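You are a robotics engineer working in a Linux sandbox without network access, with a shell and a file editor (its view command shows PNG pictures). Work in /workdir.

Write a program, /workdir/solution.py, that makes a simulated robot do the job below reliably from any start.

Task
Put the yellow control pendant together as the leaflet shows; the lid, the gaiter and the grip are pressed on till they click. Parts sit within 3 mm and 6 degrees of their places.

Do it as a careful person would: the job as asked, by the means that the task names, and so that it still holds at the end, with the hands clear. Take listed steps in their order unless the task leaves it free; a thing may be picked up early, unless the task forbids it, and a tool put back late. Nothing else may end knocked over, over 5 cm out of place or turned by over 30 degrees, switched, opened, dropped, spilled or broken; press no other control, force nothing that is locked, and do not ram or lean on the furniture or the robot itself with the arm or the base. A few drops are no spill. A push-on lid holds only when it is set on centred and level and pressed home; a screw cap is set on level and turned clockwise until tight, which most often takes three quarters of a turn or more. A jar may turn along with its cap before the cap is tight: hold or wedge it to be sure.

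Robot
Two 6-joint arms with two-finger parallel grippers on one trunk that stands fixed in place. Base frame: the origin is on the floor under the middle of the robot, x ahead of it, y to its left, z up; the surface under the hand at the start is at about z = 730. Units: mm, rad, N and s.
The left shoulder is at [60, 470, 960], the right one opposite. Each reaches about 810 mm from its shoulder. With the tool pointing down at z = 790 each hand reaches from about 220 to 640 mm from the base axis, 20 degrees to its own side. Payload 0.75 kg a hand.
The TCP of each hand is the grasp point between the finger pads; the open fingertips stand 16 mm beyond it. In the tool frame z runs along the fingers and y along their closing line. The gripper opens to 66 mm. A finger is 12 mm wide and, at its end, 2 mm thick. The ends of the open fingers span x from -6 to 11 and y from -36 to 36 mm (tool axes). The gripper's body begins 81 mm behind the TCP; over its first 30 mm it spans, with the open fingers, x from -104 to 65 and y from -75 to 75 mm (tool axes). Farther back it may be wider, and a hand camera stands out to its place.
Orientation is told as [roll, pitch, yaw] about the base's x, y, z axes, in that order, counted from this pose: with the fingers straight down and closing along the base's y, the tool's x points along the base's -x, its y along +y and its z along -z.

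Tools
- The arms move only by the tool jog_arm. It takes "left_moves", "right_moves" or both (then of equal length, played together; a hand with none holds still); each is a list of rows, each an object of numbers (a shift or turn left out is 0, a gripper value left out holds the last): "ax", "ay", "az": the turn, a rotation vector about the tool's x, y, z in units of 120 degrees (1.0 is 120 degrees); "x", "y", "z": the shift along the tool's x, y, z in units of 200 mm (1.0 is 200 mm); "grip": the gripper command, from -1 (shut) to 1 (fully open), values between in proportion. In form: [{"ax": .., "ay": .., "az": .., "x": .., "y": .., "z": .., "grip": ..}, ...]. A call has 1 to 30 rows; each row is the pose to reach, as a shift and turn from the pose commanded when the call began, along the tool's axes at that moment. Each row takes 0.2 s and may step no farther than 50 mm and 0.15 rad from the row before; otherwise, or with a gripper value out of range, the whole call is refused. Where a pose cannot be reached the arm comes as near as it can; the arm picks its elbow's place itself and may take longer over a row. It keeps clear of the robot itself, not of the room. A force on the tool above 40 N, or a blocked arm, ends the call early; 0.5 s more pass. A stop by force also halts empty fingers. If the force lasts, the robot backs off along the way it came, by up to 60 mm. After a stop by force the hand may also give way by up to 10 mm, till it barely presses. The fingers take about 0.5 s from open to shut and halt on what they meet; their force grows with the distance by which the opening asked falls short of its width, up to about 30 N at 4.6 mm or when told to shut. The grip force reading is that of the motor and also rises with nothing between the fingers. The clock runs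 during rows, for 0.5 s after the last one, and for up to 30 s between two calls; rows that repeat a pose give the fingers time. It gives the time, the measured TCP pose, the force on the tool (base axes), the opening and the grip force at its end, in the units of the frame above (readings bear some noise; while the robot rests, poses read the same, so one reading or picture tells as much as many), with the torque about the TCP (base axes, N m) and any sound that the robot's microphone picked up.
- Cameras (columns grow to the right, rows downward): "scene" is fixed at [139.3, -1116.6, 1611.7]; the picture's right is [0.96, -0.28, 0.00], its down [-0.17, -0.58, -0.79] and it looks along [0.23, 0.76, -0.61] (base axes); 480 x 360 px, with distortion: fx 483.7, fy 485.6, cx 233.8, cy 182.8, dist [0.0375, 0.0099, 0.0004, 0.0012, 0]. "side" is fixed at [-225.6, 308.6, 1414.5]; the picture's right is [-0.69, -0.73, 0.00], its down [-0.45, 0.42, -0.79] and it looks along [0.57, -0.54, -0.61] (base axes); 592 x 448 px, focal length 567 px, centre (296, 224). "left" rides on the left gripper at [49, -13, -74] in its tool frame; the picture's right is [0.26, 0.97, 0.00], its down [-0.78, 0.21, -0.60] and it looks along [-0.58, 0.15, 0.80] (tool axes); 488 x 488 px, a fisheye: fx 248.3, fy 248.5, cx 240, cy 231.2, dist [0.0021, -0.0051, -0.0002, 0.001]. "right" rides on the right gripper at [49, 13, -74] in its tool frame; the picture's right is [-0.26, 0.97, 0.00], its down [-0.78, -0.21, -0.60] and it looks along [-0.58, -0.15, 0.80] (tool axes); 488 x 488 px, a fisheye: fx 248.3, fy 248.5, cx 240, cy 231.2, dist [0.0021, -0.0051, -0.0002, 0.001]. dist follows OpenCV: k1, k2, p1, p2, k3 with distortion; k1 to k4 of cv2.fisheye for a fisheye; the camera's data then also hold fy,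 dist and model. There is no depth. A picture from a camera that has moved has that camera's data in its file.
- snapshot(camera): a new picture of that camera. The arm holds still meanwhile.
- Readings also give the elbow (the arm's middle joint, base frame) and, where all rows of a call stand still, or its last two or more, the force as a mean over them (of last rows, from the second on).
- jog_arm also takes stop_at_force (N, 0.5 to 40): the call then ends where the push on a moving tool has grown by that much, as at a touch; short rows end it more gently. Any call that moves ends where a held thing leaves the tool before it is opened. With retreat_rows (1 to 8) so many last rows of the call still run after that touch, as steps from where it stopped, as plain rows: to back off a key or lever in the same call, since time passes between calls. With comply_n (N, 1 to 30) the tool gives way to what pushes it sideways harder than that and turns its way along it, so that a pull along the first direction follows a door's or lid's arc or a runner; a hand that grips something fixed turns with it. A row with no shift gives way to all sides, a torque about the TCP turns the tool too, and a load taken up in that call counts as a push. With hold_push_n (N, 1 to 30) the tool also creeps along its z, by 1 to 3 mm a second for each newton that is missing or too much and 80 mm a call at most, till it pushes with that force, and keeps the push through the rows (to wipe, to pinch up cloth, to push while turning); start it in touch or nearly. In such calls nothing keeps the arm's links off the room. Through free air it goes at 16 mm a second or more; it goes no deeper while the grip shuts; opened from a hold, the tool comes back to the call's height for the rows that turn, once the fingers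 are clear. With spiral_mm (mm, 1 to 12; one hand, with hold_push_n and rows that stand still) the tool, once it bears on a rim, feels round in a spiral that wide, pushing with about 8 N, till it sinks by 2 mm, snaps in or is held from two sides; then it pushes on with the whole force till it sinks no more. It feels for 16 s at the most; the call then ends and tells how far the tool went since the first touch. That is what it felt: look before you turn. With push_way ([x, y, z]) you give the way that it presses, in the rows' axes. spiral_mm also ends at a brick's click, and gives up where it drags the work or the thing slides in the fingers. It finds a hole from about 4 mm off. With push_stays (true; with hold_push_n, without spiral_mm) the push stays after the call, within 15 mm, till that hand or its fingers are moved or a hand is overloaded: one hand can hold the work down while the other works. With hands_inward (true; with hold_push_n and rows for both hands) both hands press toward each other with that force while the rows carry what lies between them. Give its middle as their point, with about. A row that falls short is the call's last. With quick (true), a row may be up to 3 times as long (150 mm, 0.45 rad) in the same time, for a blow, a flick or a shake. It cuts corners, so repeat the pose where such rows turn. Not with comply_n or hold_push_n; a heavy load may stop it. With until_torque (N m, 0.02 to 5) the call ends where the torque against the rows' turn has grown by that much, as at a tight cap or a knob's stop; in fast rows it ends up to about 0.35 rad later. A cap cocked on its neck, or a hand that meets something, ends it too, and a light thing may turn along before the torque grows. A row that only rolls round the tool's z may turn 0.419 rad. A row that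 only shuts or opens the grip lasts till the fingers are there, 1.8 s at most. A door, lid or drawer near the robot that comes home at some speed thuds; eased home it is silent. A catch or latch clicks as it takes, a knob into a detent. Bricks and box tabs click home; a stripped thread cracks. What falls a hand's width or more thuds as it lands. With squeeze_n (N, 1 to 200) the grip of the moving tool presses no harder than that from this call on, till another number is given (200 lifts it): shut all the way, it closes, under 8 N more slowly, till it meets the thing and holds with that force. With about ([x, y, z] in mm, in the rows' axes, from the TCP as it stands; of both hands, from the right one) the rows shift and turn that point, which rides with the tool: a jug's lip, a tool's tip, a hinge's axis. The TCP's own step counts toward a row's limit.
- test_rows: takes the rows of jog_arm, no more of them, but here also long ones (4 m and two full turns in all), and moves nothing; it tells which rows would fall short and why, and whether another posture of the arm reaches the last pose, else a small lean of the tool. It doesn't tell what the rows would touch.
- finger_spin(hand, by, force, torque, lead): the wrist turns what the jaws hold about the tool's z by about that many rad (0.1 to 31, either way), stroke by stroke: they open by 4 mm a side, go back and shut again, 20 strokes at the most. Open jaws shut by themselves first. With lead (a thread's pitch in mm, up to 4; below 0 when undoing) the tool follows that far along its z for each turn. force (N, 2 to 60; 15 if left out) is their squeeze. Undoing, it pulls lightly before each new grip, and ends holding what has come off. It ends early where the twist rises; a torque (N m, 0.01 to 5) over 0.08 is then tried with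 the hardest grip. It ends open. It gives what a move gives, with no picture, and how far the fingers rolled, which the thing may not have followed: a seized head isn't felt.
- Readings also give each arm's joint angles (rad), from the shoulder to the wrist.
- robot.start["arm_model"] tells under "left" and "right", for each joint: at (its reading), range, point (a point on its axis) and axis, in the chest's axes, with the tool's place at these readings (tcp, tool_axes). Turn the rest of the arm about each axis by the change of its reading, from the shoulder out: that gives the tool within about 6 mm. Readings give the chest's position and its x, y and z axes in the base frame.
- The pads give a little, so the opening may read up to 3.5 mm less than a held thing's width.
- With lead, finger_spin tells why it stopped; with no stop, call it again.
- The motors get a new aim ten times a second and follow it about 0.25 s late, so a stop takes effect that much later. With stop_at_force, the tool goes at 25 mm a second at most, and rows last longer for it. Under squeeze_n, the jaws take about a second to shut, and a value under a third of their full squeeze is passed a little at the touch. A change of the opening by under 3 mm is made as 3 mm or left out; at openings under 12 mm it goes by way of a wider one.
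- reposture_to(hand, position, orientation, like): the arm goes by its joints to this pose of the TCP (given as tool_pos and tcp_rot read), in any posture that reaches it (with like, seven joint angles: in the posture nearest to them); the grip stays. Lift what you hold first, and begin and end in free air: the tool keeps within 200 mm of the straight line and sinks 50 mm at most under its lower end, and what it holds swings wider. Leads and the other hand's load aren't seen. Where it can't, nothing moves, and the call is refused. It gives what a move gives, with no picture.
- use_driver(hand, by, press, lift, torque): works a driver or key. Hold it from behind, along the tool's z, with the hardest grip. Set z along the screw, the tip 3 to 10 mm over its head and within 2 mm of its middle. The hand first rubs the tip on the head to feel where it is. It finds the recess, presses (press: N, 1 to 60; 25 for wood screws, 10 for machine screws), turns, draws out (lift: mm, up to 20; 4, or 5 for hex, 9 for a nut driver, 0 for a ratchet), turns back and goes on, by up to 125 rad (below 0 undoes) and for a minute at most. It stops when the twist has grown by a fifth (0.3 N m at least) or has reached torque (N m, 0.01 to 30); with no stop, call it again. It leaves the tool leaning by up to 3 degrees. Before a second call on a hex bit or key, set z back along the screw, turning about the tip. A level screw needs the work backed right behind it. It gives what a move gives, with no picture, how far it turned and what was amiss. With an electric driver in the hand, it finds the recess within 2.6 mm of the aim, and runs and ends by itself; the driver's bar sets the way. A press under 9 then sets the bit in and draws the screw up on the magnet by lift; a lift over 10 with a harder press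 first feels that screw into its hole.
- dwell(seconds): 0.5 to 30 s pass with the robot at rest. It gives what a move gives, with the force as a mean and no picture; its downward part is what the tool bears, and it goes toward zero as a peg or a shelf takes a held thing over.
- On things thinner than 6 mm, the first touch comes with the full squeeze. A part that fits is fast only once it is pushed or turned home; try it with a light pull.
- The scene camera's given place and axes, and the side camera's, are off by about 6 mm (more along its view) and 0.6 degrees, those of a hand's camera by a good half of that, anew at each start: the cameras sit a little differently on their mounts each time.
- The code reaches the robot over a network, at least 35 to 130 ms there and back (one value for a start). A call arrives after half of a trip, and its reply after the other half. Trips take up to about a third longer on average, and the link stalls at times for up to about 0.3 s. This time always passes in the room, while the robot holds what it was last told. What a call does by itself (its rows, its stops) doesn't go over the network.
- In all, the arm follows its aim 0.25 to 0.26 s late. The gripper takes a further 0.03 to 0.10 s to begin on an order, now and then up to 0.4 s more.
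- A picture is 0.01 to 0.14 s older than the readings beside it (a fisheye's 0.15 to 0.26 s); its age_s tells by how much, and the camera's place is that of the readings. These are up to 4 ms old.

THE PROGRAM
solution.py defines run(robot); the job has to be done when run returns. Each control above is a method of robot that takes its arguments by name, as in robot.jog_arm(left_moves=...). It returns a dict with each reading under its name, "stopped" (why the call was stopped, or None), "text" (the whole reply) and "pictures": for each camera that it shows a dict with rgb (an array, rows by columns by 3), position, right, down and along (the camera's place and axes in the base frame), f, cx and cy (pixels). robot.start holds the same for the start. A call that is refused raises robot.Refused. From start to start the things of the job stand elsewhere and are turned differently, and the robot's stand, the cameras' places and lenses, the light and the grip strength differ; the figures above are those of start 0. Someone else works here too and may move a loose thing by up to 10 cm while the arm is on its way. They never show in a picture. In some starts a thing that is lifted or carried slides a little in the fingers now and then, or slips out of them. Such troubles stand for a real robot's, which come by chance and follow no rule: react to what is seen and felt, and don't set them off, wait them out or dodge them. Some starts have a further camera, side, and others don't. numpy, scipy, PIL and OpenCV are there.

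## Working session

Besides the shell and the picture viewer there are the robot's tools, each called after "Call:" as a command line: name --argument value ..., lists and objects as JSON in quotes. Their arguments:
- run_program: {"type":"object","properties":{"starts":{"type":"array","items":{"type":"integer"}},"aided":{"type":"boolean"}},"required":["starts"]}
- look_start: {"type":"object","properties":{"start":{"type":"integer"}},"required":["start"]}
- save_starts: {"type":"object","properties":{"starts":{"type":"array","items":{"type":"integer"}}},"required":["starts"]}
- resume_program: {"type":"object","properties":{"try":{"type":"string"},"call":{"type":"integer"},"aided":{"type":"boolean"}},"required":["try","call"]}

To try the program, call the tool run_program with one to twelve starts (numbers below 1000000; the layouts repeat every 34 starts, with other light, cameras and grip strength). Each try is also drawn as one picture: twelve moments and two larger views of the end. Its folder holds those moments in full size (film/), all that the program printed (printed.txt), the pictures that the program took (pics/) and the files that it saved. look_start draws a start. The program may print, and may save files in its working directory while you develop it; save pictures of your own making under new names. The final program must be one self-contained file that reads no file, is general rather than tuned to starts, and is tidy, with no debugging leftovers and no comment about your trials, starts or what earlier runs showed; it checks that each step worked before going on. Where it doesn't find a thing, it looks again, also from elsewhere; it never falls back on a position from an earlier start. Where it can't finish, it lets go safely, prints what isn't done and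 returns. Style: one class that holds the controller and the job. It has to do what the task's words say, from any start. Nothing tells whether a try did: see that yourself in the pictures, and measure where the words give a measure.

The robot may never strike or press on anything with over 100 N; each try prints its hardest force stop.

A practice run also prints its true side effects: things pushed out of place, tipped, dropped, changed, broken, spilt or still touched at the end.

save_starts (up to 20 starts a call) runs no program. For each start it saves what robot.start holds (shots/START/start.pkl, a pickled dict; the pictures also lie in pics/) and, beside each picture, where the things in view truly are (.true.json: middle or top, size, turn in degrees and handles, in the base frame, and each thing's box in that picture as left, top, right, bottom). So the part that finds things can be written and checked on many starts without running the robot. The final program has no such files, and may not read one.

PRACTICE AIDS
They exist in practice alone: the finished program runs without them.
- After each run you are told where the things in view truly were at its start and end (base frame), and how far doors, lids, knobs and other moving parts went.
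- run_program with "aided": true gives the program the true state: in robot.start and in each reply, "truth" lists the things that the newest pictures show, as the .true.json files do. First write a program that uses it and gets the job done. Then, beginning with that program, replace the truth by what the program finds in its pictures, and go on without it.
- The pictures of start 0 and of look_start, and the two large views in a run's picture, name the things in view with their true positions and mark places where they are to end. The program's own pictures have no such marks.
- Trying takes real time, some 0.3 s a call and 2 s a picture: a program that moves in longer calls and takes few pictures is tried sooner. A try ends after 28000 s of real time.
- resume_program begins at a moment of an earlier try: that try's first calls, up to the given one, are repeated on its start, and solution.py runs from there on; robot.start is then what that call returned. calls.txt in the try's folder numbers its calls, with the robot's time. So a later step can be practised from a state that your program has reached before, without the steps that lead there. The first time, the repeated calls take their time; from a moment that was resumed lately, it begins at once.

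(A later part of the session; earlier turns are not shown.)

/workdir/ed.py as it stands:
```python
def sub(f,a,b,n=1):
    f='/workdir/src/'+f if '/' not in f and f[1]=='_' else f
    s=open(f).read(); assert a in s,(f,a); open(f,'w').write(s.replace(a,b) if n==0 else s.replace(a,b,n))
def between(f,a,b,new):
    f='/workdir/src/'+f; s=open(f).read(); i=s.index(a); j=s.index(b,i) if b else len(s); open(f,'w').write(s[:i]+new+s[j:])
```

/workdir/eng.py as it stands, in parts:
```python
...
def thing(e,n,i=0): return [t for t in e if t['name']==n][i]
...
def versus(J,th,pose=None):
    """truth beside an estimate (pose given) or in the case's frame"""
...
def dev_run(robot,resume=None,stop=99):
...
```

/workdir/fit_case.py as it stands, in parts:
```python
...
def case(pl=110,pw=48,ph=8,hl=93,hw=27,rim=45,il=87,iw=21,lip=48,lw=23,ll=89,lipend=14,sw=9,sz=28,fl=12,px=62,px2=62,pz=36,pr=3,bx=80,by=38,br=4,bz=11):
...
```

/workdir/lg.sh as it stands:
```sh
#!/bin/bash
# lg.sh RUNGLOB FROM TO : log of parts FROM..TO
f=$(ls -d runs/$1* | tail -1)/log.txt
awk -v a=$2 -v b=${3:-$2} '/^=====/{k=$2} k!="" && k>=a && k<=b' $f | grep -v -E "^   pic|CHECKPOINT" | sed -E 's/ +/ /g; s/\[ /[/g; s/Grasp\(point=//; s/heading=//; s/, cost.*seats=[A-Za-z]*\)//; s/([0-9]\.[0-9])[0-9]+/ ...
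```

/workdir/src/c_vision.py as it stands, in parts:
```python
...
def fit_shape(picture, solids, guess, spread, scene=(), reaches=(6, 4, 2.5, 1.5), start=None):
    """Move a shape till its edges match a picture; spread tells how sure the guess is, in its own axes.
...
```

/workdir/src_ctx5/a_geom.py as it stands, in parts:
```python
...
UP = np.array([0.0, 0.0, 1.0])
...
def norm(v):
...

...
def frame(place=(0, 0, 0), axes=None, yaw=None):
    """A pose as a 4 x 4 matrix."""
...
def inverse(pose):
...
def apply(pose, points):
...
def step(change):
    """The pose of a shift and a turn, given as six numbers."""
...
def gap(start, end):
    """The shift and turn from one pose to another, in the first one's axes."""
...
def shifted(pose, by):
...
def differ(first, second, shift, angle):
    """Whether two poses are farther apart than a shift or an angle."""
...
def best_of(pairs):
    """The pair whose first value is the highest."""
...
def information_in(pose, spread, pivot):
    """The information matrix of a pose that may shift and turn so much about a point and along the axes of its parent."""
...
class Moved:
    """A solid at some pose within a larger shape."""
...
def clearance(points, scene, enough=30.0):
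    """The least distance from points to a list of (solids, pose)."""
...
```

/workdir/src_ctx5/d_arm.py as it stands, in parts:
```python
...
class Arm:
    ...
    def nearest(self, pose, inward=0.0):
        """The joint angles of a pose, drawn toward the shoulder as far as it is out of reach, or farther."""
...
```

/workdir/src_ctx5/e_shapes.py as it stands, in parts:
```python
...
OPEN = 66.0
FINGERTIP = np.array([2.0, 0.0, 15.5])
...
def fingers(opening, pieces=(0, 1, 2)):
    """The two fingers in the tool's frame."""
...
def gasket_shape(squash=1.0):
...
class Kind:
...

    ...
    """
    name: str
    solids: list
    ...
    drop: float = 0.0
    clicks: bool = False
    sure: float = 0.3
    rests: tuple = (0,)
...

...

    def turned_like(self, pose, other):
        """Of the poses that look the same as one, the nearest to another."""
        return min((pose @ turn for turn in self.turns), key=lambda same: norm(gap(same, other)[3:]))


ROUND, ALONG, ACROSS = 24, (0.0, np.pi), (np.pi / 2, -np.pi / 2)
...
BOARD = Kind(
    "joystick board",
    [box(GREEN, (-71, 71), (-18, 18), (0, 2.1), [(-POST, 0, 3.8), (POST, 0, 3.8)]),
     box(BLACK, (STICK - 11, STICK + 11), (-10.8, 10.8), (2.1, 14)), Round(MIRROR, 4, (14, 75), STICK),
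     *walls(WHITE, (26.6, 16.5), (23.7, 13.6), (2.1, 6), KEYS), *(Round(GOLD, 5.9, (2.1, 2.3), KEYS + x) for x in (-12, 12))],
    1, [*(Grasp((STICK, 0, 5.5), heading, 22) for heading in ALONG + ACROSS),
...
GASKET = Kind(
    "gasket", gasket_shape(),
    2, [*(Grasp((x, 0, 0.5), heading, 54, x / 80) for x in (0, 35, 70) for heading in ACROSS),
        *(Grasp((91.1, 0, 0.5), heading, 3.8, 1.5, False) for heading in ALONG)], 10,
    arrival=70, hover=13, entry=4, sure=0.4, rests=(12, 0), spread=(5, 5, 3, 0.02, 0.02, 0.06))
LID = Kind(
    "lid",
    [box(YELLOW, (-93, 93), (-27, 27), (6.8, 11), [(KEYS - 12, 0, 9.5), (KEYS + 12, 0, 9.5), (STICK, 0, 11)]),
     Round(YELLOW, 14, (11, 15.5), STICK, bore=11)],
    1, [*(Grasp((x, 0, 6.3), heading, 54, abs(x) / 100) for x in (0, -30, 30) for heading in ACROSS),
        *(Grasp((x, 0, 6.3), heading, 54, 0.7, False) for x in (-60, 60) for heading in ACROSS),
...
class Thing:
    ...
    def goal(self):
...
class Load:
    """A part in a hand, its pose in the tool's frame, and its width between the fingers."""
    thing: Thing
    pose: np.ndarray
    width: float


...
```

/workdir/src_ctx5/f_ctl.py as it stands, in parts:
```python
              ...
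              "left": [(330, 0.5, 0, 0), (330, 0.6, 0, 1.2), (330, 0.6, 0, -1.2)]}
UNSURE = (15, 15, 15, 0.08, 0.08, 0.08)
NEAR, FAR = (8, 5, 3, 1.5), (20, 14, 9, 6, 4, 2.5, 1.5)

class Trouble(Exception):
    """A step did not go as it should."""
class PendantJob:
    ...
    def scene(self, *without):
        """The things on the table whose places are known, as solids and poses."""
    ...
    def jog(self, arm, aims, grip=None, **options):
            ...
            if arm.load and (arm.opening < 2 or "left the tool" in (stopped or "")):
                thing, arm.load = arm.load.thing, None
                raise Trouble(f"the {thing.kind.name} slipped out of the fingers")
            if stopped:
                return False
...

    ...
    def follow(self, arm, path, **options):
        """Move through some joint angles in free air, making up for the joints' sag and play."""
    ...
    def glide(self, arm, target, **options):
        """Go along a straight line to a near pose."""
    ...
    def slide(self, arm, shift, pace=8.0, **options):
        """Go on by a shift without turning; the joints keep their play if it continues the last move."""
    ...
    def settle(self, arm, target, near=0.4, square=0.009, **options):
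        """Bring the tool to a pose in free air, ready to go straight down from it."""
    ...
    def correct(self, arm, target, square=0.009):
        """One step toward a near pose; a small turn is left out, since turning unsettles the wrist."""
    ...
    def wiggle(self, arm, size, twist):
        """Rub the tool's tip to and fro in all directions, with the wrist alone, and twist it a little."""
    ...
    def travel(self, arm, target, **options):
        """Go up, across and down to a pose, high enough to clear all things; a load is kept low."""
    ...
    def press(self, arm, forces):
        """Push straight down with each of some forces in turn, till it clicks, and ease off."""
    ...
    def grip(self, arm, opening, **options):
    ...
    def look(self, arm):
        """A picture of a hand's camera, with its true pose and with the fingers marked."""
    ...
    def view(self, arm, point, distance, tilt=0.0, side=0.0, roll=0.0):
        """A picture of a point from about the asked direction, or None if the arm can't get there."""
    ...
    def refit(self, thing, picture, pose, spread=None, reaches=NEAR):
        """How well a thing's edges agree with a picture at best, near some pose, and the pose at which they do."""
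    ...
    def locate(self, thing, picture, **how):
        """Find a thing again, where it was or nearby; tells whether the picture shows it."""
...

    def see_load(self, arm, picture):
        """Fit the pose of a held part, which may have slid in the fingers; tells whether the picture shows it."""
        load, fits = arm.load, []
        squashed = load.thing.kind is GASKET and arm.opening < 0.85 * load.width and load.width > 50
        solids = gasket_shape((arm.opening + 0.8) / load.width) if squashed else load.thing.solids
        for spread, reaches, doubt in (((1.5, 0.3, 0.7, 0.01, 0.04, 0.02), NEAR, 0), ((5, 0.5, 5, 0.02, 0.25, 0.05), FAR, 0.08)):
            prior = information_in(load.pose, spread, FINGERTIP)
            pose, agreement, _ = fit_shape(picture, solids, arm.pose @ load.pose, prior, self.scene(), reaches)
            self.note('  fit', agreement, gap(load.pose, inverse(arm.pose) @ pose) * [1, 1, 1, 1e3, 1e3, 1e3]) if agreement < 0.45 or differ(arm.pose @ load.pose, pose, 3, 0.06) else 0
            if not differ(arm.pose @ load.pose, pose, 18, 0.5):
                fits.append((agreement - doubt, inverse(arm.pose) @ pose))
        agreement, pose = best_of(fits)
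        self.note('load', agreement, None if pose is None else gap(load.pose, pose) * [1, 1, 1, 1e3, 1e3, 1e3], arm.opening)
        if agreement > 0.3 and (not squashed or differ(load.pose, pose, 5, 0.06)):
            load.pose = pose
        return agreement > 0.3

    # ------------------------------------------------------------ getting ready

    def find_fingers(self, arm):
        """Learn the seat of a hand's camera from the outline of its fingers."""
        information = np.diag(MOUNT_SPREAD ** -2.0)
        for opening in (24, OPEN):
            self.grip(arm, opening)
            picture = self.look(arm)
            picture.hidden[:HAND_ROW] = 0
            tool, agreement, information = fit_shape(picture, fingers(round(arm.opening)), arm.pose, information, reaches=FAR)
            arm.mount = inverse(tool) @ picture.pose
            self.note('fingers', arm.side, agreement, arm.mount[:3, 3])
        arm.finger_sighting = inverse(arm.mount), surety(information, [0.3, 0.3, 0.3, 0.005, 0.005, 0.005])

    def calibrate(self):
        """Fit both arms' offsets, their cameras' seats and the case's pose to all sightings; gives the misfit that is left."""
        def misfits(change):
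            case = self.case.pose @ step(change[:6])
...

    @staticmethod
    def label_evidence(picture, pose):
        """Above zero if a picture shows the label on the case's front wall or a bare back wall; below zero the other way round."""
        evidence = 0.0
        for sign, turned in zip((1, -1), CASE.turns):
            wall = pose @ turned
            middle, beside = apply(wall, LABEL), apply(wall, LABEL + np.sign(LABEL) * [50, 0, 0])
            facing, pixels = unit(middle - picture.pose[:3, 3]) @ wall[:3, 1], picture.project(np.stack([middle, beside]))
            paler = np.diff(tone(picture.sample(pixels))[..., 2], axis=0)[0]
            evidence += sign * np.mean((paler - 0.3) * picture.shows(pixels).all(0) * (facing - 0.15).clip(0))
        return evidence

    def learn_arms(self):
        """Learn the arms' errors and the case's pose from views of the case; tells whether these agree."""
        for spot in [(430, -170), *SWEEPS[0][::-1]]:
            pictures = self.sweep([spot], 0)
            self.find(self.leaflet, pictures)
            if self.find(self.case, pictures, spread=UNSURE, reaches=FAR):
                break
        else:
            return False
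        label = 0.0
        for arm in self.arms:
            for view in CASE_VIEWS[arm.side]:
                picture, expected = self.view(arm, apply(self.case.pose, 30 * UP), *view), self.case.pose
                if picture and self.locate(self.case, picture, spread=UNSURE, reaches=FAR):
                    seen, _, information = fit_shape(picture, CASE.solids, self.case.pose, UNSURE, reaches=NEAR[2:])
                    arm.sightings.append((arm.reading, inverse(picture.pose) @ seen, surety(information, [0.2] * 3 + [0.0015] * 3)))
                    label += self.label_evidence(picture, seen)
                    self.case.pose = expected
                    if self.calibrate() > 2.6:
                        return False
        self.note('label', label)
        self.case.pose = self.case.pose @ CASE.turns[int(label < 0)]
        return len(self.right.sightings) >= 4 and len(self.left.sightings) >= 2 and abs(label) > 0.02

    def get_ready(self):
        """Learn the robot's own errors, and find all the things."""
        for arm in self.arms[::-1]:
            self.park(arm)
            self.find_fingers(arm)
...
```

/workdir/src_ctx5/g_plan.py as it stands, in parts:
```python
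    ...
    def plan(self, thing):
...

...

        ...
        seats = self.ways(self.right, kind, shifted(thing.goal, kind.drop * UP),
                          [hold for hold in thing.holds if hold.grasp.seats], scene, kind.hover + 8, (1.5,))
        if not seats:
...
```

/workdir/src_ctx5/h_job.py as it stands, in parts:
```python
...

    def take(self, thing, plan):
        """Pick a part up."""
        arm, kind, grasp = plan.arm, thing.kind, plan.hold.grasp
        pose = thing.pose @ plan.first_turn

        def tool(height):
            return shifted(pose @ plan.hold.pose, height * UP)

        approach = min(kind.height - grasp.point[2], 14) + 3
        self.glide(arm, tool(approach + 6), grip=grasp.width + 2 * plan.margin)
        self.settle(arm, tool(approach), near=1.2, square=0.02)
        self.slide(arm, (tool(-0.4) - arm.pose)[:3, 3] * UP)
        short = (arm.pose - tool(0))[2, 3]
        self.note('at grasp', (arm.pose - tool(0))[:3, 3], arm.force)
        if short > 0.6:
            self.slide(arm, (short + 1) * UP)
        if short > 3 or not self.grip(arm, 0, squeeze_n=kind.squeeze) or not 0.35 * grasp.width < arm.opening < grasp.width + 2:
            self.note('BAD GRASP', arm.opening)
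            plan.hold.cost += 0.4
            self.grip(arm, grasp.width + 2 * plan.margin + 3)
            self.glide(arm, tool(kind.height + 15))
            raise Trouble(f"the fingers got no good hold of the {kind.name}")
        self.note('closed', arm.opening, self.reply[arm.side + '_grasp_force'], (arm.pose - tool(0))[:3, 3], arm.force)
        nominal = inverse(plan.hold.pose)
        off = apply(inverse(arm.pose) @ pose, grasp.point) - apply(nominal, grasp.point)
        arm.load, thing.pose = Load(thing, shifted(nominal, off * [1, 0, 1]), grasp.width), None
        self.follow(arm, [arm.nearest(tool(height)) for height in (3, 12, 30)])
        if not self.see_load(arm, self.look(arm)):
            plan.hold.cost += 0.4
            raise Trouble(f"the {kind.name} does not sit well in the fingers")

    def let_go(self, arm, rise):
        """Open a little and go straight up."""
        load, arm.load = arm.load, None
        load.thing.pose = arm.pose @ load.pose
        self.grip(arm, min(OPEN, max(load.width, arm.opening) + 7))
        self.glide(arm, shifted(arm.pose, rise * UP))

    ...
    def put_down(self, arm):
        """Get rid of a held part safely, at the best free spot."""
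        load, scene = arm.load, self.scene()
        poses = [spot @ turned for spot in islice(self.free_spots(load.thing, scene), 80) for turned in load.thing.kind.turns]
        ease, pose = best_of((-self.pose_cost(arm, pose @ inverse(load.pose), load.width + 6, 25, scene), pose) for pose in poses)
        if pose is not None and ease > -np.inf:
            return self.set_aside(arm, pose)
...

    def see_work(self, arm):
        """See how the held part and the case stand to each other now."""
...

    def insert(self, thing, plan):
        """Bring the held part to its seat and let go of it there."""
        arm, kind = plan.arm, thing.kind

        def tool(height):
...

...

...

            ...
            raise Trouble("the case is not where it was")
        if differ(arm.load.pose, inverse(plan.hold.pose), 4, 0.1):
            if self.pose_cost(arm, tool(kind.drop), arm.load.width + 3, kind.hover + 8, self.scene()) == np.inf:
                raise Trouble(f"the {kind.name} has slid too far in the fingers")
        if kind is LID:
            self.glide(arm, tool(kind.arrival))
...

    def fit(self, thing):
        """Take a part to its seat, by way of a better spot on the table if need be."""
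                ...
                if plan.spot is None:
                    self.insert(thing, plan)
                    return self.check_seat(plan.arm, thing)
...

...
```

```bash
cd /workdir && python - <<'E'
from ed import *
between('f_ctl.py','    def see_load(self, arm, picture):','    # ------------------------------------------------------------ getting ready','''    def see_load(self, arm, picture):
        """Fit the pose of a held part, which may have slid in the fingers; tells whether the picture shows it."""
        load, best, found = arm.load, 0.25, None
        squashed = load.thing.kind is GASKET and load.width > 50 and arm.opening < 0.85 * load.width
        solids = gasket_shape((arm.opening + 0.8) / load.width) if squashed else load.thing.solids
        doubt = 0.1 if abs(arm.opening - load.seen_at) < 0.8 else 0.0
        for drop, spread, reaches, handicap in ((0, HELD, NEAR[-2:], 0), (0, HELD, NEAR, doubt),
                                                *((drop, SLID, FAR, 0.08 + 1.7 * doubt) for drop in (0, 8, 16, 26, 38))):
            if best + handicap > 0.9 or drop and best > 0.4:
                break
            guess, prior = shifted(arm.pose @ load.pose, -drop * UP), information_in(load.pose, spread, FINGERTIP)
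            pose, agreement, _ = fit_shape(picture, solids, guess, prior, self.scene(), reaches)
            if agreement - handicap > best and not differ(guess, pose, 14, 0.5):
                best, found = agreement - handicap, inverse(arm.pose) @ pose
        self.note('load', best, None if found is None else gap(load.pose, found) * [1, 1, 1, 1e3, 1e3, 1e3], arm.opening)
        if found is not None:
            load.pose, load.seen_at = found, arm.opening
        return found is not None

    def see_on_work(self, thing, picture):
        """Fit the pose of a part that lies in its seat or near it; gives how well the picture agrees."""
        kind = thing.kind
        fits = [self.refit(thing, picture, thing.goal, SEATED)]
        self.note('SEAT', kind.name, fits[0][0], gap(thing.goal, fits[0][1]) * [1, 1, 1, 1e3, 1e3, 1e3], self.versus(thing))
        perches = [thing.goal @ frame((x, y, kind.entry)) for x, y in ((0, 0), (-6, 0), (6, 0), (0, -6), (0, 6))]
        for guess in (thing.pose, *perches) if fits[0][0] < 0.75 else ():
            agreement, pose = self.refit(thing, picture, guess, ASKEW, FAR)
            self.note('  perch', agreement, kind.apart(pose, thing.goal)) if agreement > fits[0][0] else 0
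            if not differ(guess, pose, 25, 0.5) and clearance(apply(pose, kind.points), self.scene(thing)) > -3:
                fits.append((agreement - 0.17, pose))
        agreement, thing.pose = best_of(fits)
        return agreement

''')
sub('f_ctl.py','''UNSURE = (15, 15, 15, 0.08, 0.08, 0.08)
''','''# How far a pose may be off, in shifts and turns.
UNSURE, SEATED, ASKEW = (15, 15, 15, 0.08, 0.08, 0.08), (1, 1, 1, 0.02, 0.02, 0.02), (6, 6, 5, 0.12, 0.12, 0.1)
HELD, SLID = (1.5, 0.3, 0.7, 0.01, 0.04, 0.02), (5, 0.5, 5, 0.02, 0.25, 0.05)
''')
sub('f_ctl.py','''                thing, arm.load = arm.load.thing, None
''','''                thing, arm.load = arm.load.thing, None
                self.note('SLIP', thing.kind.name, arm.pose[:3, 3])
''')
sub('e_shapes.py','''        return min((pose @ turn for turn in self.turns), key=lambda same: norm(gap(same, other)[3:]))
''','''        pose = min((pose @ turn for turn in self.turns), key=lambda same: norm(gap(same, other)[3:]))
        return pose @ frame(yaw=gap(pose, other)[5]) if self.symmetry == ROUND else pose

    def apart(self, pose, other):
        """How far the farthest of its points moves from one pose to another."""
        return np.linalg.norm(apply(self.turned_like(pose, other), self.points) - apply(other, self.points), axis=1).max()
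''')
sub('e_shapes.py','''    """A part in a hand, its pose in the tool's frame, and its width between the fingers."""
    thing: Thing
    pose: np.ndarray
    width: float
''','''    """A part in a hand: its pose in the tool's frame, its width, its turn in the seat, and the opening when it was last seen."""
    thing: Thing
    pose: np.ndarray
    width: float
    turn: np.ndarray
    seen_at: float = 0.0
''')
sub('e_shapes.py','arrival=70, hover=13, entry=4, sure=0.4','arrival=72, hover=72, entry=4, tolerance=2.1, sure=0.4')
sub('e_shapes.py','''    clicks: bool = False
''','''    tolerance: float = 3.2
    clicks: bool = False
''')
sub('g_plan.py','scene, kind.hover + 8, (1.5,))','scene, min(kind.hover + 8, 65), (1.5,))')
between('h_job.py','    def take(self, thing, plan):','    def let_go(','''    def take(self, thing, plan):
        """Pick a part up; one that lies at the very table is taken with the fingertips touching it."""
        arm, kind, grasp = plan.arm, thing.kind, plan.hold.grasp
        pose = thing.pose @ plan.first_turn

        def tool(height):
            return shifted(pose @ plan.hold.pose, height * UP)

        approach = min(kind.height - grasp.point[2], 14) + 3
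        depth = 2.0 if apply(pose, grasp.point)[2] < TABLE_HEIGHT + 2.5 and kind is GASKET else 0.4
        self.glide(arm, tool(approach + 6), grip=grasp.width + 2 * plan.margin)
        self.settle(arm, tool(approach), near=1.2, square=0.02)
        free = arm.force[2]
        for _ in range(2):
            self.slide(arm, (tool(-depth) - arm.pose)[:3, 3] * UP)
            short, touching = (arm.pose - tool(-depth))[2, 3], arm.force[2] > free + 3
            self.note('at grasp', (arm.pose - tool(0))[:3, 3], arm.force)
            if touching or short < 0.7:
                break
        if touching:
            self.slide(arm, max(short, 0.5) * UP)
        if short > depth + 3 or not self.grip(arm, 0, squeeze_n=kind.squeeze) or not 0.35 * grasp.width < arm.opening < grasp.width + 2:
            self.note('BAD GRASP', arm.opening)
            plan.hold.cost += 0.4
            self.grip(arm, grasp.width + 2 * plan.margin + 3)
            self.glide(arm, tool(kind.height + 15))
            raise Trouble(f"the fingers got no good hold of the {kind.name}")
        self.note('closed', arm.opening, self.reply[arm.side + '_grasp_force'], (arm.pose - tool(0))[:3, 3], arm.force)
        nominal = inverse(plan.hold.pose)
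        off = apply(inverse(arm.pose) @ pose, grasp.point) - apply(nominal, grasp.point)
        arm.load, thing.pose = Load(thing, shifted(nominal, off * [1, 0, 1]), grasp.width, plan.last_turn), None
        self.follow(arm, [arm.nearest(tool(height)) for height in ((2, 4) if self.threaded(arm) else (3, 12, 30))])
        if not self.see_load(arm, self.look(arm)):
            plan.hold.cost += 0.4
            raise Trouble(f"the {kind.name} does not sit well in the fingers")

''')
between('h_job.py','    def see_work(self, arm):','    def fit(self, thing):','''    @staticmethod
    def over_seat(arm, height):
        """The tool's pose that holds its part at some height above the seat."""
        return shifted(arm.load.thing.goal @ arm.load.turn, height * UP) @ inverse(arm.load.pose)

    @staticmethod
    def miss(arm):
        """How far the held part is from its seat."""
        return (arm.pose @ arm.load.pose - arm.load.thing.goal)[:3, 3]

    def threaded(self, arm):
        """Whether the hand holds the gasket by its sides round the stick; lifted off again, it would buckle and fall."""
        return arm.load.thing.kind is GASKET and arm.load.width > 50 and np.all(np.abs(self.miss(arm)) < (25, 25, 60))

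    def see_work(self, arm):
        """See how the held part and the case stand to each other now."""
        picture, before, load = self.look(arm), self.case.pose, arm.load
        seen = self.see_load(arm, picture)
        if not self.locate(self.case, picture) or differ(before, self.case.pose, 8, 0.08):
            self.case_doubted = True
            raise Trouble("the case is not where it was")
        if not seen or arm.opening < 0.6 * load.width and load.thing.kind is not GASKET:
            raise Trouble(f"the {load.thing.kind.name} has slid too far in the fingers")

    def line_up(self, arm):
        """Bring the held part exactly over its seat."""
        hover = arm.load.thing.kind.hover
        self.glide(arm, self.over_seat(arm, hover + 6))
        self.settle(arm, self.over_seat(arm, hover), near=1.5)
        self.see_work(arm)
        for _ in range(6):
            error = gap(arm.pose, self.over_seat(arm, hover))
            if norm(self.miss(arm)[:2]) < 0.5 and norm(error[3:]) < 0.012:
                break
            self.correct(arm, arm.pose @ step(0.8 * error))
        self.note('lined up', self.miss(arm), gap(arm.pose, self.over_seat(arm, 0))[3:] * 1e3)

    def sink(self, arm, height):
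        done = self.slide(arm, height * UP - self.miss(arm) * [0.6, 0.6, 1])
        self.note('down', height, self.miss(arm), arm.force, arm.opening)
        return done

    def lower(self, arm):
        """Ease the held part into its seat, rubbing it to and fro where it catches; tells whether it got there."""
        kind, self.clicked = arm.load.thing.kind, False
        for height in (40, kind.entry + 6):
            if self.miss(arm)[2] > height + 6:
                self.sink(arm, height)
        if kind is GASKET:
            self.see_work(arm)
        self.sink(arm, kind.entry + 1)
        for height in sorted({kind.entry - 3.5, max(kind.entry - 8, kind.drop), kind.drop}, reverse=True):
            if not self.sink(arm, height - 1.5):
                return False
            for size, allowed in ((2, 1.0), (3, 2.0), (4, 2.4), (5, 2.4), (0, 2.4)):
                if self.miss(arm)[2] < max(height + 1, 4 if kind.clicks else allowed):
                    break
                if not size or not self.wiggle(arm, size, 0.004 * size):
                    return False
                self.note('wiggle', size, self.miss(arm), arm.force, arm.opening)
        if kind.clicks and not self.clicked:
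            self.grip(arm, 0, squeeze_n=200)
            self.press(arm, (12, 20, 26, 31, 36, 41))
        self.see_load(arm, self.look(arm))
        self.note('end', self.miss(arm))
        return self.clicked if kind.clicks else self.miss(arm)[2] < kind.drop + 4

    def insert(self, arm):
        """Bring the held part to its seat and let go of it there."""
        kind = arm.load.thing.kind
        if self.threaded(arm):
            self.see_work(arm)
            self.glide(arm, self.over_seat(arm, kind.entry + 3))
        else:
            across = self.case.pose[:3, 1] * np.sign(self.case.pose[:3, 1] @ (arm.shoulder - self.case.pose[:3, 3]))
            self.travel(arm, shifted(self.over_seat(arm, kind.arrival), across * (70 if kind is LID else 0)))
            self.see_work(arm)
            if kind is LID:
                self.glide(arm, self.over_seat(arm, kind.arrival))
        for _ in range(3):
            if self.pose_cost(arm, self.over_seat(arm, kind.drop + 3), arm.load.width + 3, 10, self.scene()) == np.inf:
                raise Trouble(f"the {kind.name} has slid too far in the fingers")
            if not self.threaded(arm):
                self.line_up(arm)
            if self.lower(arm) or self.threaded(arm):
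                return self.let_go(arm, kind.arrival + 10)
        raise Trouble(f"the {kind.name} does not go into its seat")

    def check_seat(self, arm, thing):
        """See that a part has stayed in its seat, and from then on count it as a piece of the case."""
        kind = thing.kind
        self.grip(arm, OPEN)
        for roll in (None, 0.8, -0.8):
            picture = self.look(arm) if roll is None else self.view(arm, thing.goal[:3, 3], 170, roll=roll)
            if picture and self.locate(self.case, picture) and self.see_on_work(thing, picture) > 0.28:
                break
        else:
            thing.pose = None
            raise Trouble(f"the {kind.name} is not seen in its seat")
        if kind.apart(thing.pose, thing.goal) > kind.tolerance and not (kind.clicks and self.clicked):
            raise Trouble(f"the {kind.name} lies askew")
        if kind is BOARD:
            thing.seat = thing.seat @ step(gap(thing.goal, thing.pose).clip(-0.9, 0.9) * [1, 1, 0, 0, 0, 1])
        self.case.solids += [Moved(solid, inverse(self.case.pose) @ thing.goal) for solid in thing.solids]
        self.things.remove(thing)

''')
sub('h_job.py','self.insert(thing, plan)','self.insert(plan.arm)')
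sub('h_job.py','''        load, scene = arm.load, self.scene()
        poses =''','''        load, scene = arm.load, self.scene()
        if self.threaded(arm):
            return self.let_go(arm, load.thing.kind.arrival)
        poses =''')
E
grep -n "def clearance" -A22 src/a_geom.py; grep -n "def distance" -A8 src/a_geom.py
```

```text
294:def clearance(points, scene, enough=30.0):
295-    """The least distance from points to a list of (solids, pose)."""
296-    least = enough
297-    for solids, pose in scene:
298-        local = apply(inverse(pose), points)
299-        low, high = np.min([s.low for s in solids], 0), np.max([s.high for s in solids], 0)
300-        local = local[np.all((local > low - least) & (local < high + least), 1)]
301-        if len(local):
302-            least = min(least, *(solid.distance(local).min() for solid in solids))
303-    return least
178:    def distance(self, points):
179-        """About how far points are outside the body."""
180-        inside_holes = [radius - np.hypot(points[:, 0] - x, points[:, 1] - y) for x, y, radius in self.holes]
181-        return np.max([self.outer_distance(points), *inside_holes], 0)
182-
183-    def edges(self, eye, spacing):
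184-        """Pairs of points and tangents along all edges and outlines."""
185-        rims = [circle(x, y, z, r, spacing) for x, y, r in self.holes for z in (self.low[2], self.high[2])]
186-        return rims + self.outer_edges(eye, spacing)
--
260:    def distance(self, points):
261-        return self.solid.distance(apply(self.back, points))
262-
263-    def hit(self, origin, rays):
264-        depth, normal = self.solid.hit(apply(self.back, origin), rays @ self.pose[:3, :3])
265-        return depth, normal @ self.back[:3, :3]
266-
267-    def edges(self, eye, spacing):
268-        return [(apply(self.pose, points), tangents @ self.back[:3, :3])
```

```bash
cd /workdir && python - <<'E'
from ed import *
sub('h_job.py','''    def insert(self, arm):
        """Bring the held part to its seat and let go of it there."""
        kind = arm.load.thing.kind
''','''    def insert(self, thing, plan):
        """Bring the held part to its seat and let go of it there."""
        arm, kind = plan.arm, thing.kind
''')
sub('h_job.py','''            if self.pose_cost(arm, self.over_seat(arm, kind.drop + 3), arm.load.width + 3, 10, self.scene()) == np.inf:
                raise Trouble(f"the {kind.name} has slid too far in the fingers")
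''','''            if differ(arm.load.pose, inverse(plan.hold.pose), 4, 0.1):
                if self.pose_cost(arm, self.over_seat(arm, kind.drop + 1), arm.load.width + 1, 15, self.scene()) == np.inf:
                    raise Trouble(f"the {kind.name} has slid too far in the fingers")
''')
sub('h_job.py','self.insert(plan.arm)','self.insert(thing, plan)')
sub('h_job.py','''        raise Trouble(f"the {kind.name} does not go into its seat")''','''        plan.hold.cost += 0.4
        raise Trouble(f"the {kind.name} does not go into its seat")''')
E
cat > solution.py <<'E'
import sys; sys.path.insert(0,'/workdir')
from eng import *
def run(robot): dev_run(robot,'/workdir/runs/027_start105/ck_5.pkl')
E
grep "CHECKPOINT 5" runs/027_start105/log.txt
```

```text
CHECKPOINT 5 call 212
```

Call:
resume_program --try "027_start105" --call 212 --aided true

```text
start 105: the program ran to its end; ended at 688 s after 167 calls; force stops 0; side effects: none; picture: runs/029_start105/film.png
truly, at the start (base frame, mm): pendant case middle [397.0, -134.0, 754.0], turned 79.0 degrees; slot grommet middle [232.0, -75.0, 739.0], turned 63.0 degrees; damper ring middle [543.0, -108.0, 736.0], turned -109.0 degrees; slot grommet middle [370.0, -303.0, 739.0], turned 173.0 degrees; damper ring middle [249.0, -380.0, 736.0], turned -106.0 degrees; joystick board middle [408.0, 211.0, 780.0], turned 90.0 degrees; rubber keypad middle [499.0, -441.0, 744.0], turned 5.0 degrees; lid gasket middle [477.0, 164.0, 744.0], turned -88.0 degrees; clamp collar middle [273.0, -214.0, 734.0], turned -78.0 degrees; pendant lid middle [263.0, 131.0, 738.0], turned -69.0 degrees; stick gaiter middle [507.0, -233.0, 747.0], turned 98.0 degrees; stick grip middle [456.0, -361.0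, 743.0], turned 155.0 degrees; wooden board rest middle [439.0, 163.0, 736.0], turned -88.0 degrees; pendant leaflet middle [708.0, -40.0, 863.0], turned -103.0 degrees
truly, at the end (base frame, mm): pendant case middle [394.0, -137.0, 754.0], turned 81.0 degrees; slot grommet middle [380.0, -225.0, 765.0], turned 80.0 degrees; damper ring middle [384.0, -198.0, 752.0], turned -163.0 degrees; slot grommet middle [409.0, -48.0, 765.0], turned 80.0 degrees; damper ring middle [404.0, -75.0, 752.0], turned 59.0 degrees; joystick board middle [394.0, -137.0, 795.0], turned 81.0 degrees; rubber keypad middle [396.0, -163.0, 777.0], turned 81.0 degrees; lid gasket middle [399.0, -142.0, 780.0], turned 66.0 degrees; clamp collar middle [273.0, -214.0, 734.0], turned -78.0 degrees; pendant lid middle [263.0, 131.0, 738.0], turned -69.0 degrees; stick gaiter middle [507.0, -233.0, 747.0], turned 98.0 degrees; stick grip middle [456.0, -361.0, 743.0], turned 155.0 degrees; wooden board rest middle [439.0, 163.0, 736.0], turned -87.0 degrees
[539.0] the gasket lies askew
[570.9] the gasket slipped out of the fingers
[624.1] the gasket was not found
[681.0] the gasket was not found
Stopped: the gasket lies askew, the gasket slipped out of the fingers, the gasket was not found. Not cpu 28
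```

```bash
cd /workdir && ./lg.sh 029 5 10 | grep -v -E "travel|locate case" | cut -c1-110
```

```text
===== 5 keypad cpu 1
[378.1] PLAN keypad right -0.3 (12, 0, 15.5), 1.5, width=16 0 None
[382.7] locate keypad 0.6 0.6 [0.6 0.1 0.6 -0.4 0.4 6.3 ]
[391.4] at grasp [0.3 0.0 -1.4 ] [0.3 -0.8 0.3]
[393.1] closed 14.6 15.0 [0.3 0.4 -1.4] [-0.0 -0.2 1.7 ]
[394.5] load 0.6 [0.2 -0.4 0.5 -2.7 -8.6 5.2] 14.6
[398.7] load 0.7 [-0.0 -0.0 0. -1.7 0.0 -2.9] 14.6
[404.3] load 0.4 [-0.4 0.1 0.1 1.0 11.2 -1.1] 14.6
[407.6] lined up [-0.2 -0.1 7.3] [1.6 -9.1 0.5]
[408.6] down 5 [-0.7 -0.2 4.4] [0.6 -0.1 0.1] 14.6
[409.6] down -1 [-0.4 0. 0.0] [-0.1 0.2 1.6] 14.6
[410.6] down -1.5 [-0.4 -0.0 -1.2] [0.3 0. 3. ] 14.6
[410.6] load 0.7 [-0.3 0.1 0.3 3.5 9.0 -5.4] 14.6
[410.6] end [-0.6 -0.3 -0.9]
[415.8] SEAT keypad 0.4 [-0.6 -0.6 -0.0 -2.5 -5.1 -3.9] TRUE [0.3 0.4 0.3] yaw 0 tilt 0 at [392.0, -158.0, 774
===== 6 gasket cpu 4
[415.8] PLAN gasket left 1.4 (0, 0, 0.5), 1.5, width=54 10.0 [276.0 -72.2 ]
[426.9] locate gasket 0.9 0.9 [-0.7 -1.0 1.9 -0.1 9.2 -0.0]
[437.4] at grasp [-0.7 -0.0 0.4] [-2.1 1.4 1.1]
[438.3] at grasp [-0.6 -0.1 -0.3] [-3. 1.4 1.7]
[441.9] closed 25.6 7.9 [1.0 -0.3 -0.2] [-1.9 1. 1.1 ]
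[443.3] load 0.9 [0.3 0.3 -0.2 7.9 -7.9 -4.4] 25.6
[447.0] load 0.9 [0.2 0.0 -0.2 8.6 2.1 0.1] 25.6
[456.4] aside [1.4 -1.3 0.8] [-1.2 3.8 4.7]
[459.1] PLAN gasket right 0.5 (0, 0, 0.5), 1.5, width=54 0 None
 MOVED lid gasket [278.0, -74.0, 754.0] -120.0 0 -> [278.0, -75.0, 732.0] -119.0 0
[469.4] locate gasket 0.9 0.9 [-0.6 -3.0 0.8 -0.6 5.4 -2.2]
[477.6] at grasp [-0.2 -0.3 -1.0] [-1.6 -3.2 3.3]
[478.6] at grasp [-0.1 -0.3 -1.0] [-2.5 -4.9 6.3]
[482.5] closed 25.8 8.3 [1.2 0.1 -1.0] [-1.0 -4.1 5.9]
[483.9] load 0.9 [1.0 -0.2 -0.4 -1.4 -0.2 -1.2 ] 25.6
[486.8] load 0.8 [0.8 -0.0 -0.1 -3.5 1.2 -0.1] 25.6
[494.6] load 0.8 [0.1 0.0 0.0 -1.7 0.5 0.1 ] 25.6
[494.6] lined up [0.2 0.3 72.0] [-2.8 -0.8 -5.1]
 WIDTH 280 right 25.6 -> 51.8 13.6 t 497.4
[497.4] down 40 [1.2 -0.7 37.8] [0.2 -0.6 1.1] 51.8
 WIDTH 281 right 51.8 -> 53.3 11.9 t 499.0
[499.0] down 10 [1.2 -0.4 12.5] [0.1 -0.9 0. ] 53.3
[499.0] load 0.9 [-1.5 0.0 0.8 4.9 -0.1 0.6] 53.3
[501.2] down 5 [-0.4 -0.7 5. ] [-0.8 -0.2 2.2] 53.3
[502.2] down -1 [0.0 -0.6 4.3] [-1.5 -2. 12.1] 53.3
[508.3] wiggle 2 [0.4 -0.3 4.2] [-1.6 -3.9 11.6] 53.3
[514.5] wiggle 3 [1.0 0.3 3.6] [-0.4 -1.1 9.9] 53.3
[520.7] wiggle 4 [0.6 1.5 3.0] [-1.4 -1.5 8.9] 53.3
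[526.9] wiggle 5 [1.2 2.9 2.1] [0.6 0.5 8.1] 53.3
[527.8] down -1.5 [1.3 2.9 2.1] [1. -0.1 13.6] 53.3
[534.0] wiggle 2 [1.0 2.9 1.9] [0.2 0.2 8.3] 53.3
[534.0] load 0.8 [-0.9 0.0 2.3 3.6 6.6 1.3] 53.3
[534.0] end [0.7 2.0 4.2]
[539.0] SEAT gasket 0.9 [1.3 -0.0 3.9 -7.5 -7.6 -13.7] TRUE [2.2 -0.6 4.4] yaw -1 tilt 0 at [398.0, -131.0, 78
[539.0] TROUBLE the gasket lies askew TRUE [2.2 -0.6 4.4] yaw -1 tilt 0 at [398.0, -131.0, 780.0]
[539.0] PLAN gasket right 0.5 (0, 0, 0.5), 1.5, width=54 0 None
[548.7] locate gasket 0.8 0.8 [0.7 0.3 0.5 -5.8 10.3 -2.0]
[561.6] at grasp [0.7 0.3 0.1] [0.2 -0.1 0.5]
[563.4] closed 53.4 8.7 [0.4 -0.3 -2.0] [0.5 0. 2.8]
[564.6] load 0.9 [0.0 -0.2 0.1 -0.3 1.0 0.1] 53.4
[564.6] load 0.9 [0.0 -0. 0.0 0.3 0.0 -0.0] 53.4
 STOP 310 stopped in row 20 (right hand): the held thing left the tool; the commanded pose is now the measured
 WIDTH 310 right 53.4 -> 16.8 0.0 t 570.9
[570.9] SLIP gasket [396.3 -125.6 806.2]
[570.9] TROUBLE the gasket slipped out of the fingers TRUE [2. 0.4 9.4] yaw -1 tilt 0 at [397.0, -131.0, 785.0
 WIDTH 311 right 16.8 -> 0.0 14.0 t 573.7
 MOVED slot grommet [380.0, -222.0, 765.0] 78.0 0 -> [380.0, -225.0, 765.0] 80.0 0
 MOVED damper ring [386.0, -194.0, 752.0] -164.0 0 -> [384.0, -198.0, 752.0] -163.0 0
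 MOVED pendant case [397.0, -133.0, 754.0] 79.0 0 -> [394.0, -137.0, 754.0] 81.0 0
 MOVED joystick board [397.0, -133.0, 795.0] 79.0 0 -> [394.0, -137.0, 795.0] 81.0 0
 MOVED damper ring [409.0, -73.0, 752.0] 56.0 0 -> [404.0, -75.0, 752.0] 59.0 0
 MOVED slot grommet [414.0, -45.0, 765.0] 79.0 0 -> [409.0, -48.0, 765.0] 80.0 0
 MOVED rubber keypad [392.0, -158.0, 774.0] 79.0 0 -> [396.0, -163.0, 777.0] 81.0 65
 MOVED lid gasket [397.0, -131.0, 785.0] -102.0 0 -> [399.0, -142.0, 780.0] 66.0 0
[573.7] find gasket 0.3 err [152. 11. -48.] yaw 89 tilt 0/0
[594.5] find gasket 0.1 err [237. 12. -33.] yaw 12 tilt 0/0
[624.1] find gasket 0.0 err [193. 467. -46.] yaw -67 tilt 0/0
[624.1] TROUBLE the gasket was not found TRUE [-4.2 -5.7 4.4] yaw -15 tilt 0 at [399.0, -142.0, 780.0]
[630.2] find gasket 0.1 err [155. 61. -36.] yaw -90 tilt 0/0
[650.6] find gasket 0.0 err [236. 10. -33.] yaw 12 tilt 0/0
[681.0] find gasket 0.0 err [187. 456. -34.] yaw -67 tilt 0/0
[681.0] TROUBLE the gasket was not found TRUE [-4.2 -5.7 4.4] yaw -15 tilt 0 at [399.0, -142.0, 780.0]
Stopped: the gasket lies askew, the gasket slipped out of the fingers, the gasket was not found. Not fitted: g
```

```bash
cd /workdir && python - <<'E'
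from ed import *
between('h_job.py','    def sink(self, arm, height):','    def insert(self, thing, plan):','''    def feel_down(self, arm):
        """Go down in small steps, and rub the part to and fro where it catches; tells whether it got to its seat."""
        kind, sizes = arm.load.thing.kind, [2, 3, 3, 4, 4, 5, 5]
        stride = 1.4
        while (height := self.miss(arm)[2]) > kind.drop - 0.5:
            if not self.slide(arm, -stride * UP):
                return False
            self.note('step', stride, self.miss(arm), arm.force, arm.opening)
            if height - self.miss(arm)[2] < 0.4 * stride:
                if self.miss(arm)[2] < kind.drop + (4 if kind.clicks else 1.2 if len(sizes) > 5 else 2.4):
                    break
                if not sizes or not self.wiggle(arm, sizes[0], 0.004 * sizes.pop(0)):
                    return False
                self.note('wiggle', len(sizes), self.miss(arm), arm.force, arm.opening)
            caught = height - self.miss(arm)[2] < 0.7
            stride = 0.7 if caught else 3.0 if 7 < height < kind.entry - 3 else 1.4
        return True

    def lower(self, arm):
        """Ease the held part into its seat and, if it is one that clicks, press it home; tells whether that worked."""
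        kind, self.clicked = arm.load.thing.kind, False
        for height in (40, kind.entry + 8, kind.entry + 2):
            if self.miss(arm)[2] > height + 1.5:
                self.slide(arm, height * UP - self.miss(arm) * [0.6, 0.6, 1])
                self.note('down', height, self.miss(arm), arm.force, arm.opening)
            if kind is GASKET and height == kind.entry + 8:
                self.see_work(arm)
        if not self.feel_down(arm):
            return False
        if kind.clicks and not self.clicked:
            self.grip(arm, 0, squeeze_n=200)
            self.press(arm, (12, 20, 26, 31, 36, 41))
        self.see_load(arm, self.look(arm))
        self.note('end', self.miss(arm))
        return self.clicked if kind.clicks else self.miss(arm)[2] < kind.drop + 4

''')
sub('h_job.py','''        if self.threaded(arm):
            self.see_work(arm)
''','''        if self.threaded(arm):
            arm.load.turn = inverse(thing.goal) @ kind.turned_like(thing.goal, arm.pose @ arm.load.pose)
''')
sub('h_job.py','''            if touching or short < 0.7:''','''            if touching or short < 0.9:''')
sub('h_job.py','arm.force[2] > free + 3','arm.force[2] > free + 2.2')
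E
cat > solution.py <<'E'
import sys; sys.path.insert(0,'/workdir')
from eng import *
def run(robot): dev_run(robot,'/workdir/runs/029_start105/ck_6.pkl')
E
grep "CHECKPOINT 6" runs/029_start105/log.txt
```

```text
CHECKPOINT 6 call 237
```

Call:
resume_program --try "029_start105" --call 237 --aided true

```text
start 105: the program ran to its end; ended at 902 s after 253 calls; force stops 0; side effects: none; picture: runs/030_start105/film.png
truly, at the start (base frame, mm): pendant case middle [397.0, -134.0, 754.0], turned 79.0 degrees; slot grommet middle [232.0, -75.0, 739.0], turned 63.0 degrees; damper ring middle [543.0, -108.0, 736.0], turned -109.0 degrees; slot grommet middle [370.0, -303.0, 739.0], turned 173.0 degrees; damper ring middle [249.0, -380.0, 736.0], turned -106.0 degrees; joystick board middle [408.0, 211.0, 780.0], turned 90.0 degrees; rubber keypad middle [499.0, -441.0, 744.0], turned 5.0 degrees; lid gasket middle [477.0, 164.0, 744.0], turned -88.0 degrees; clamp collar middle [273.0, -214.0, 734.0], turned -78.0 degrees; pendant lid middle [263.0, 131.0, 738.0], turned -69.0 degrees; stick gaiter middle [507.0, -233.0, 747.0], turned 98.0 degrees; stick grip middle [456.0, -361.0, 743.0], turned 155.0 degrees; wooden board rest middle [439.0, 163.0, 736.0], turned -88.0 degrees; pendant leaflet middle [708.0, -40.0, 863.0], turned -103.0 degrees
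truly, at the end (base frame, mm): pendant case middle [397.0, -134.0, 754.0], turned 79.0 degrees; slot grommet middle [380.0, -222.0, 765.0], turned 78.0 degrees; slot grommet middle [414.0, -45.0, 765.0], turned 79.0 degrees; joystick board middle [397.0, -134.0, 795.0], turned 79.0 degrees; rubber keypad middle [393.0, -158.0, 774.0], turned 79.0 degrees; lid gasket middle [397.0, -134.0, 776.0], turned -101.0 degrees; clamp collar middle [403.0, -100.0, 791.0], turned 18.0 degrees; pendant lid middle [397.0, -134.0, 779.0], turned 79.0 degrees; stick gaiter middle [404.0, -99.0, 800.0], turned 130.0 degrees; stick grip middle [404.0, -99.0, 832.0], turned -131.0 degrees; wooden board rest middle [439.0, 163.0, 736.0], turned -88.0 degrees
[519.8] the gasket lies askew
The pendant is put together. cpu 27
```

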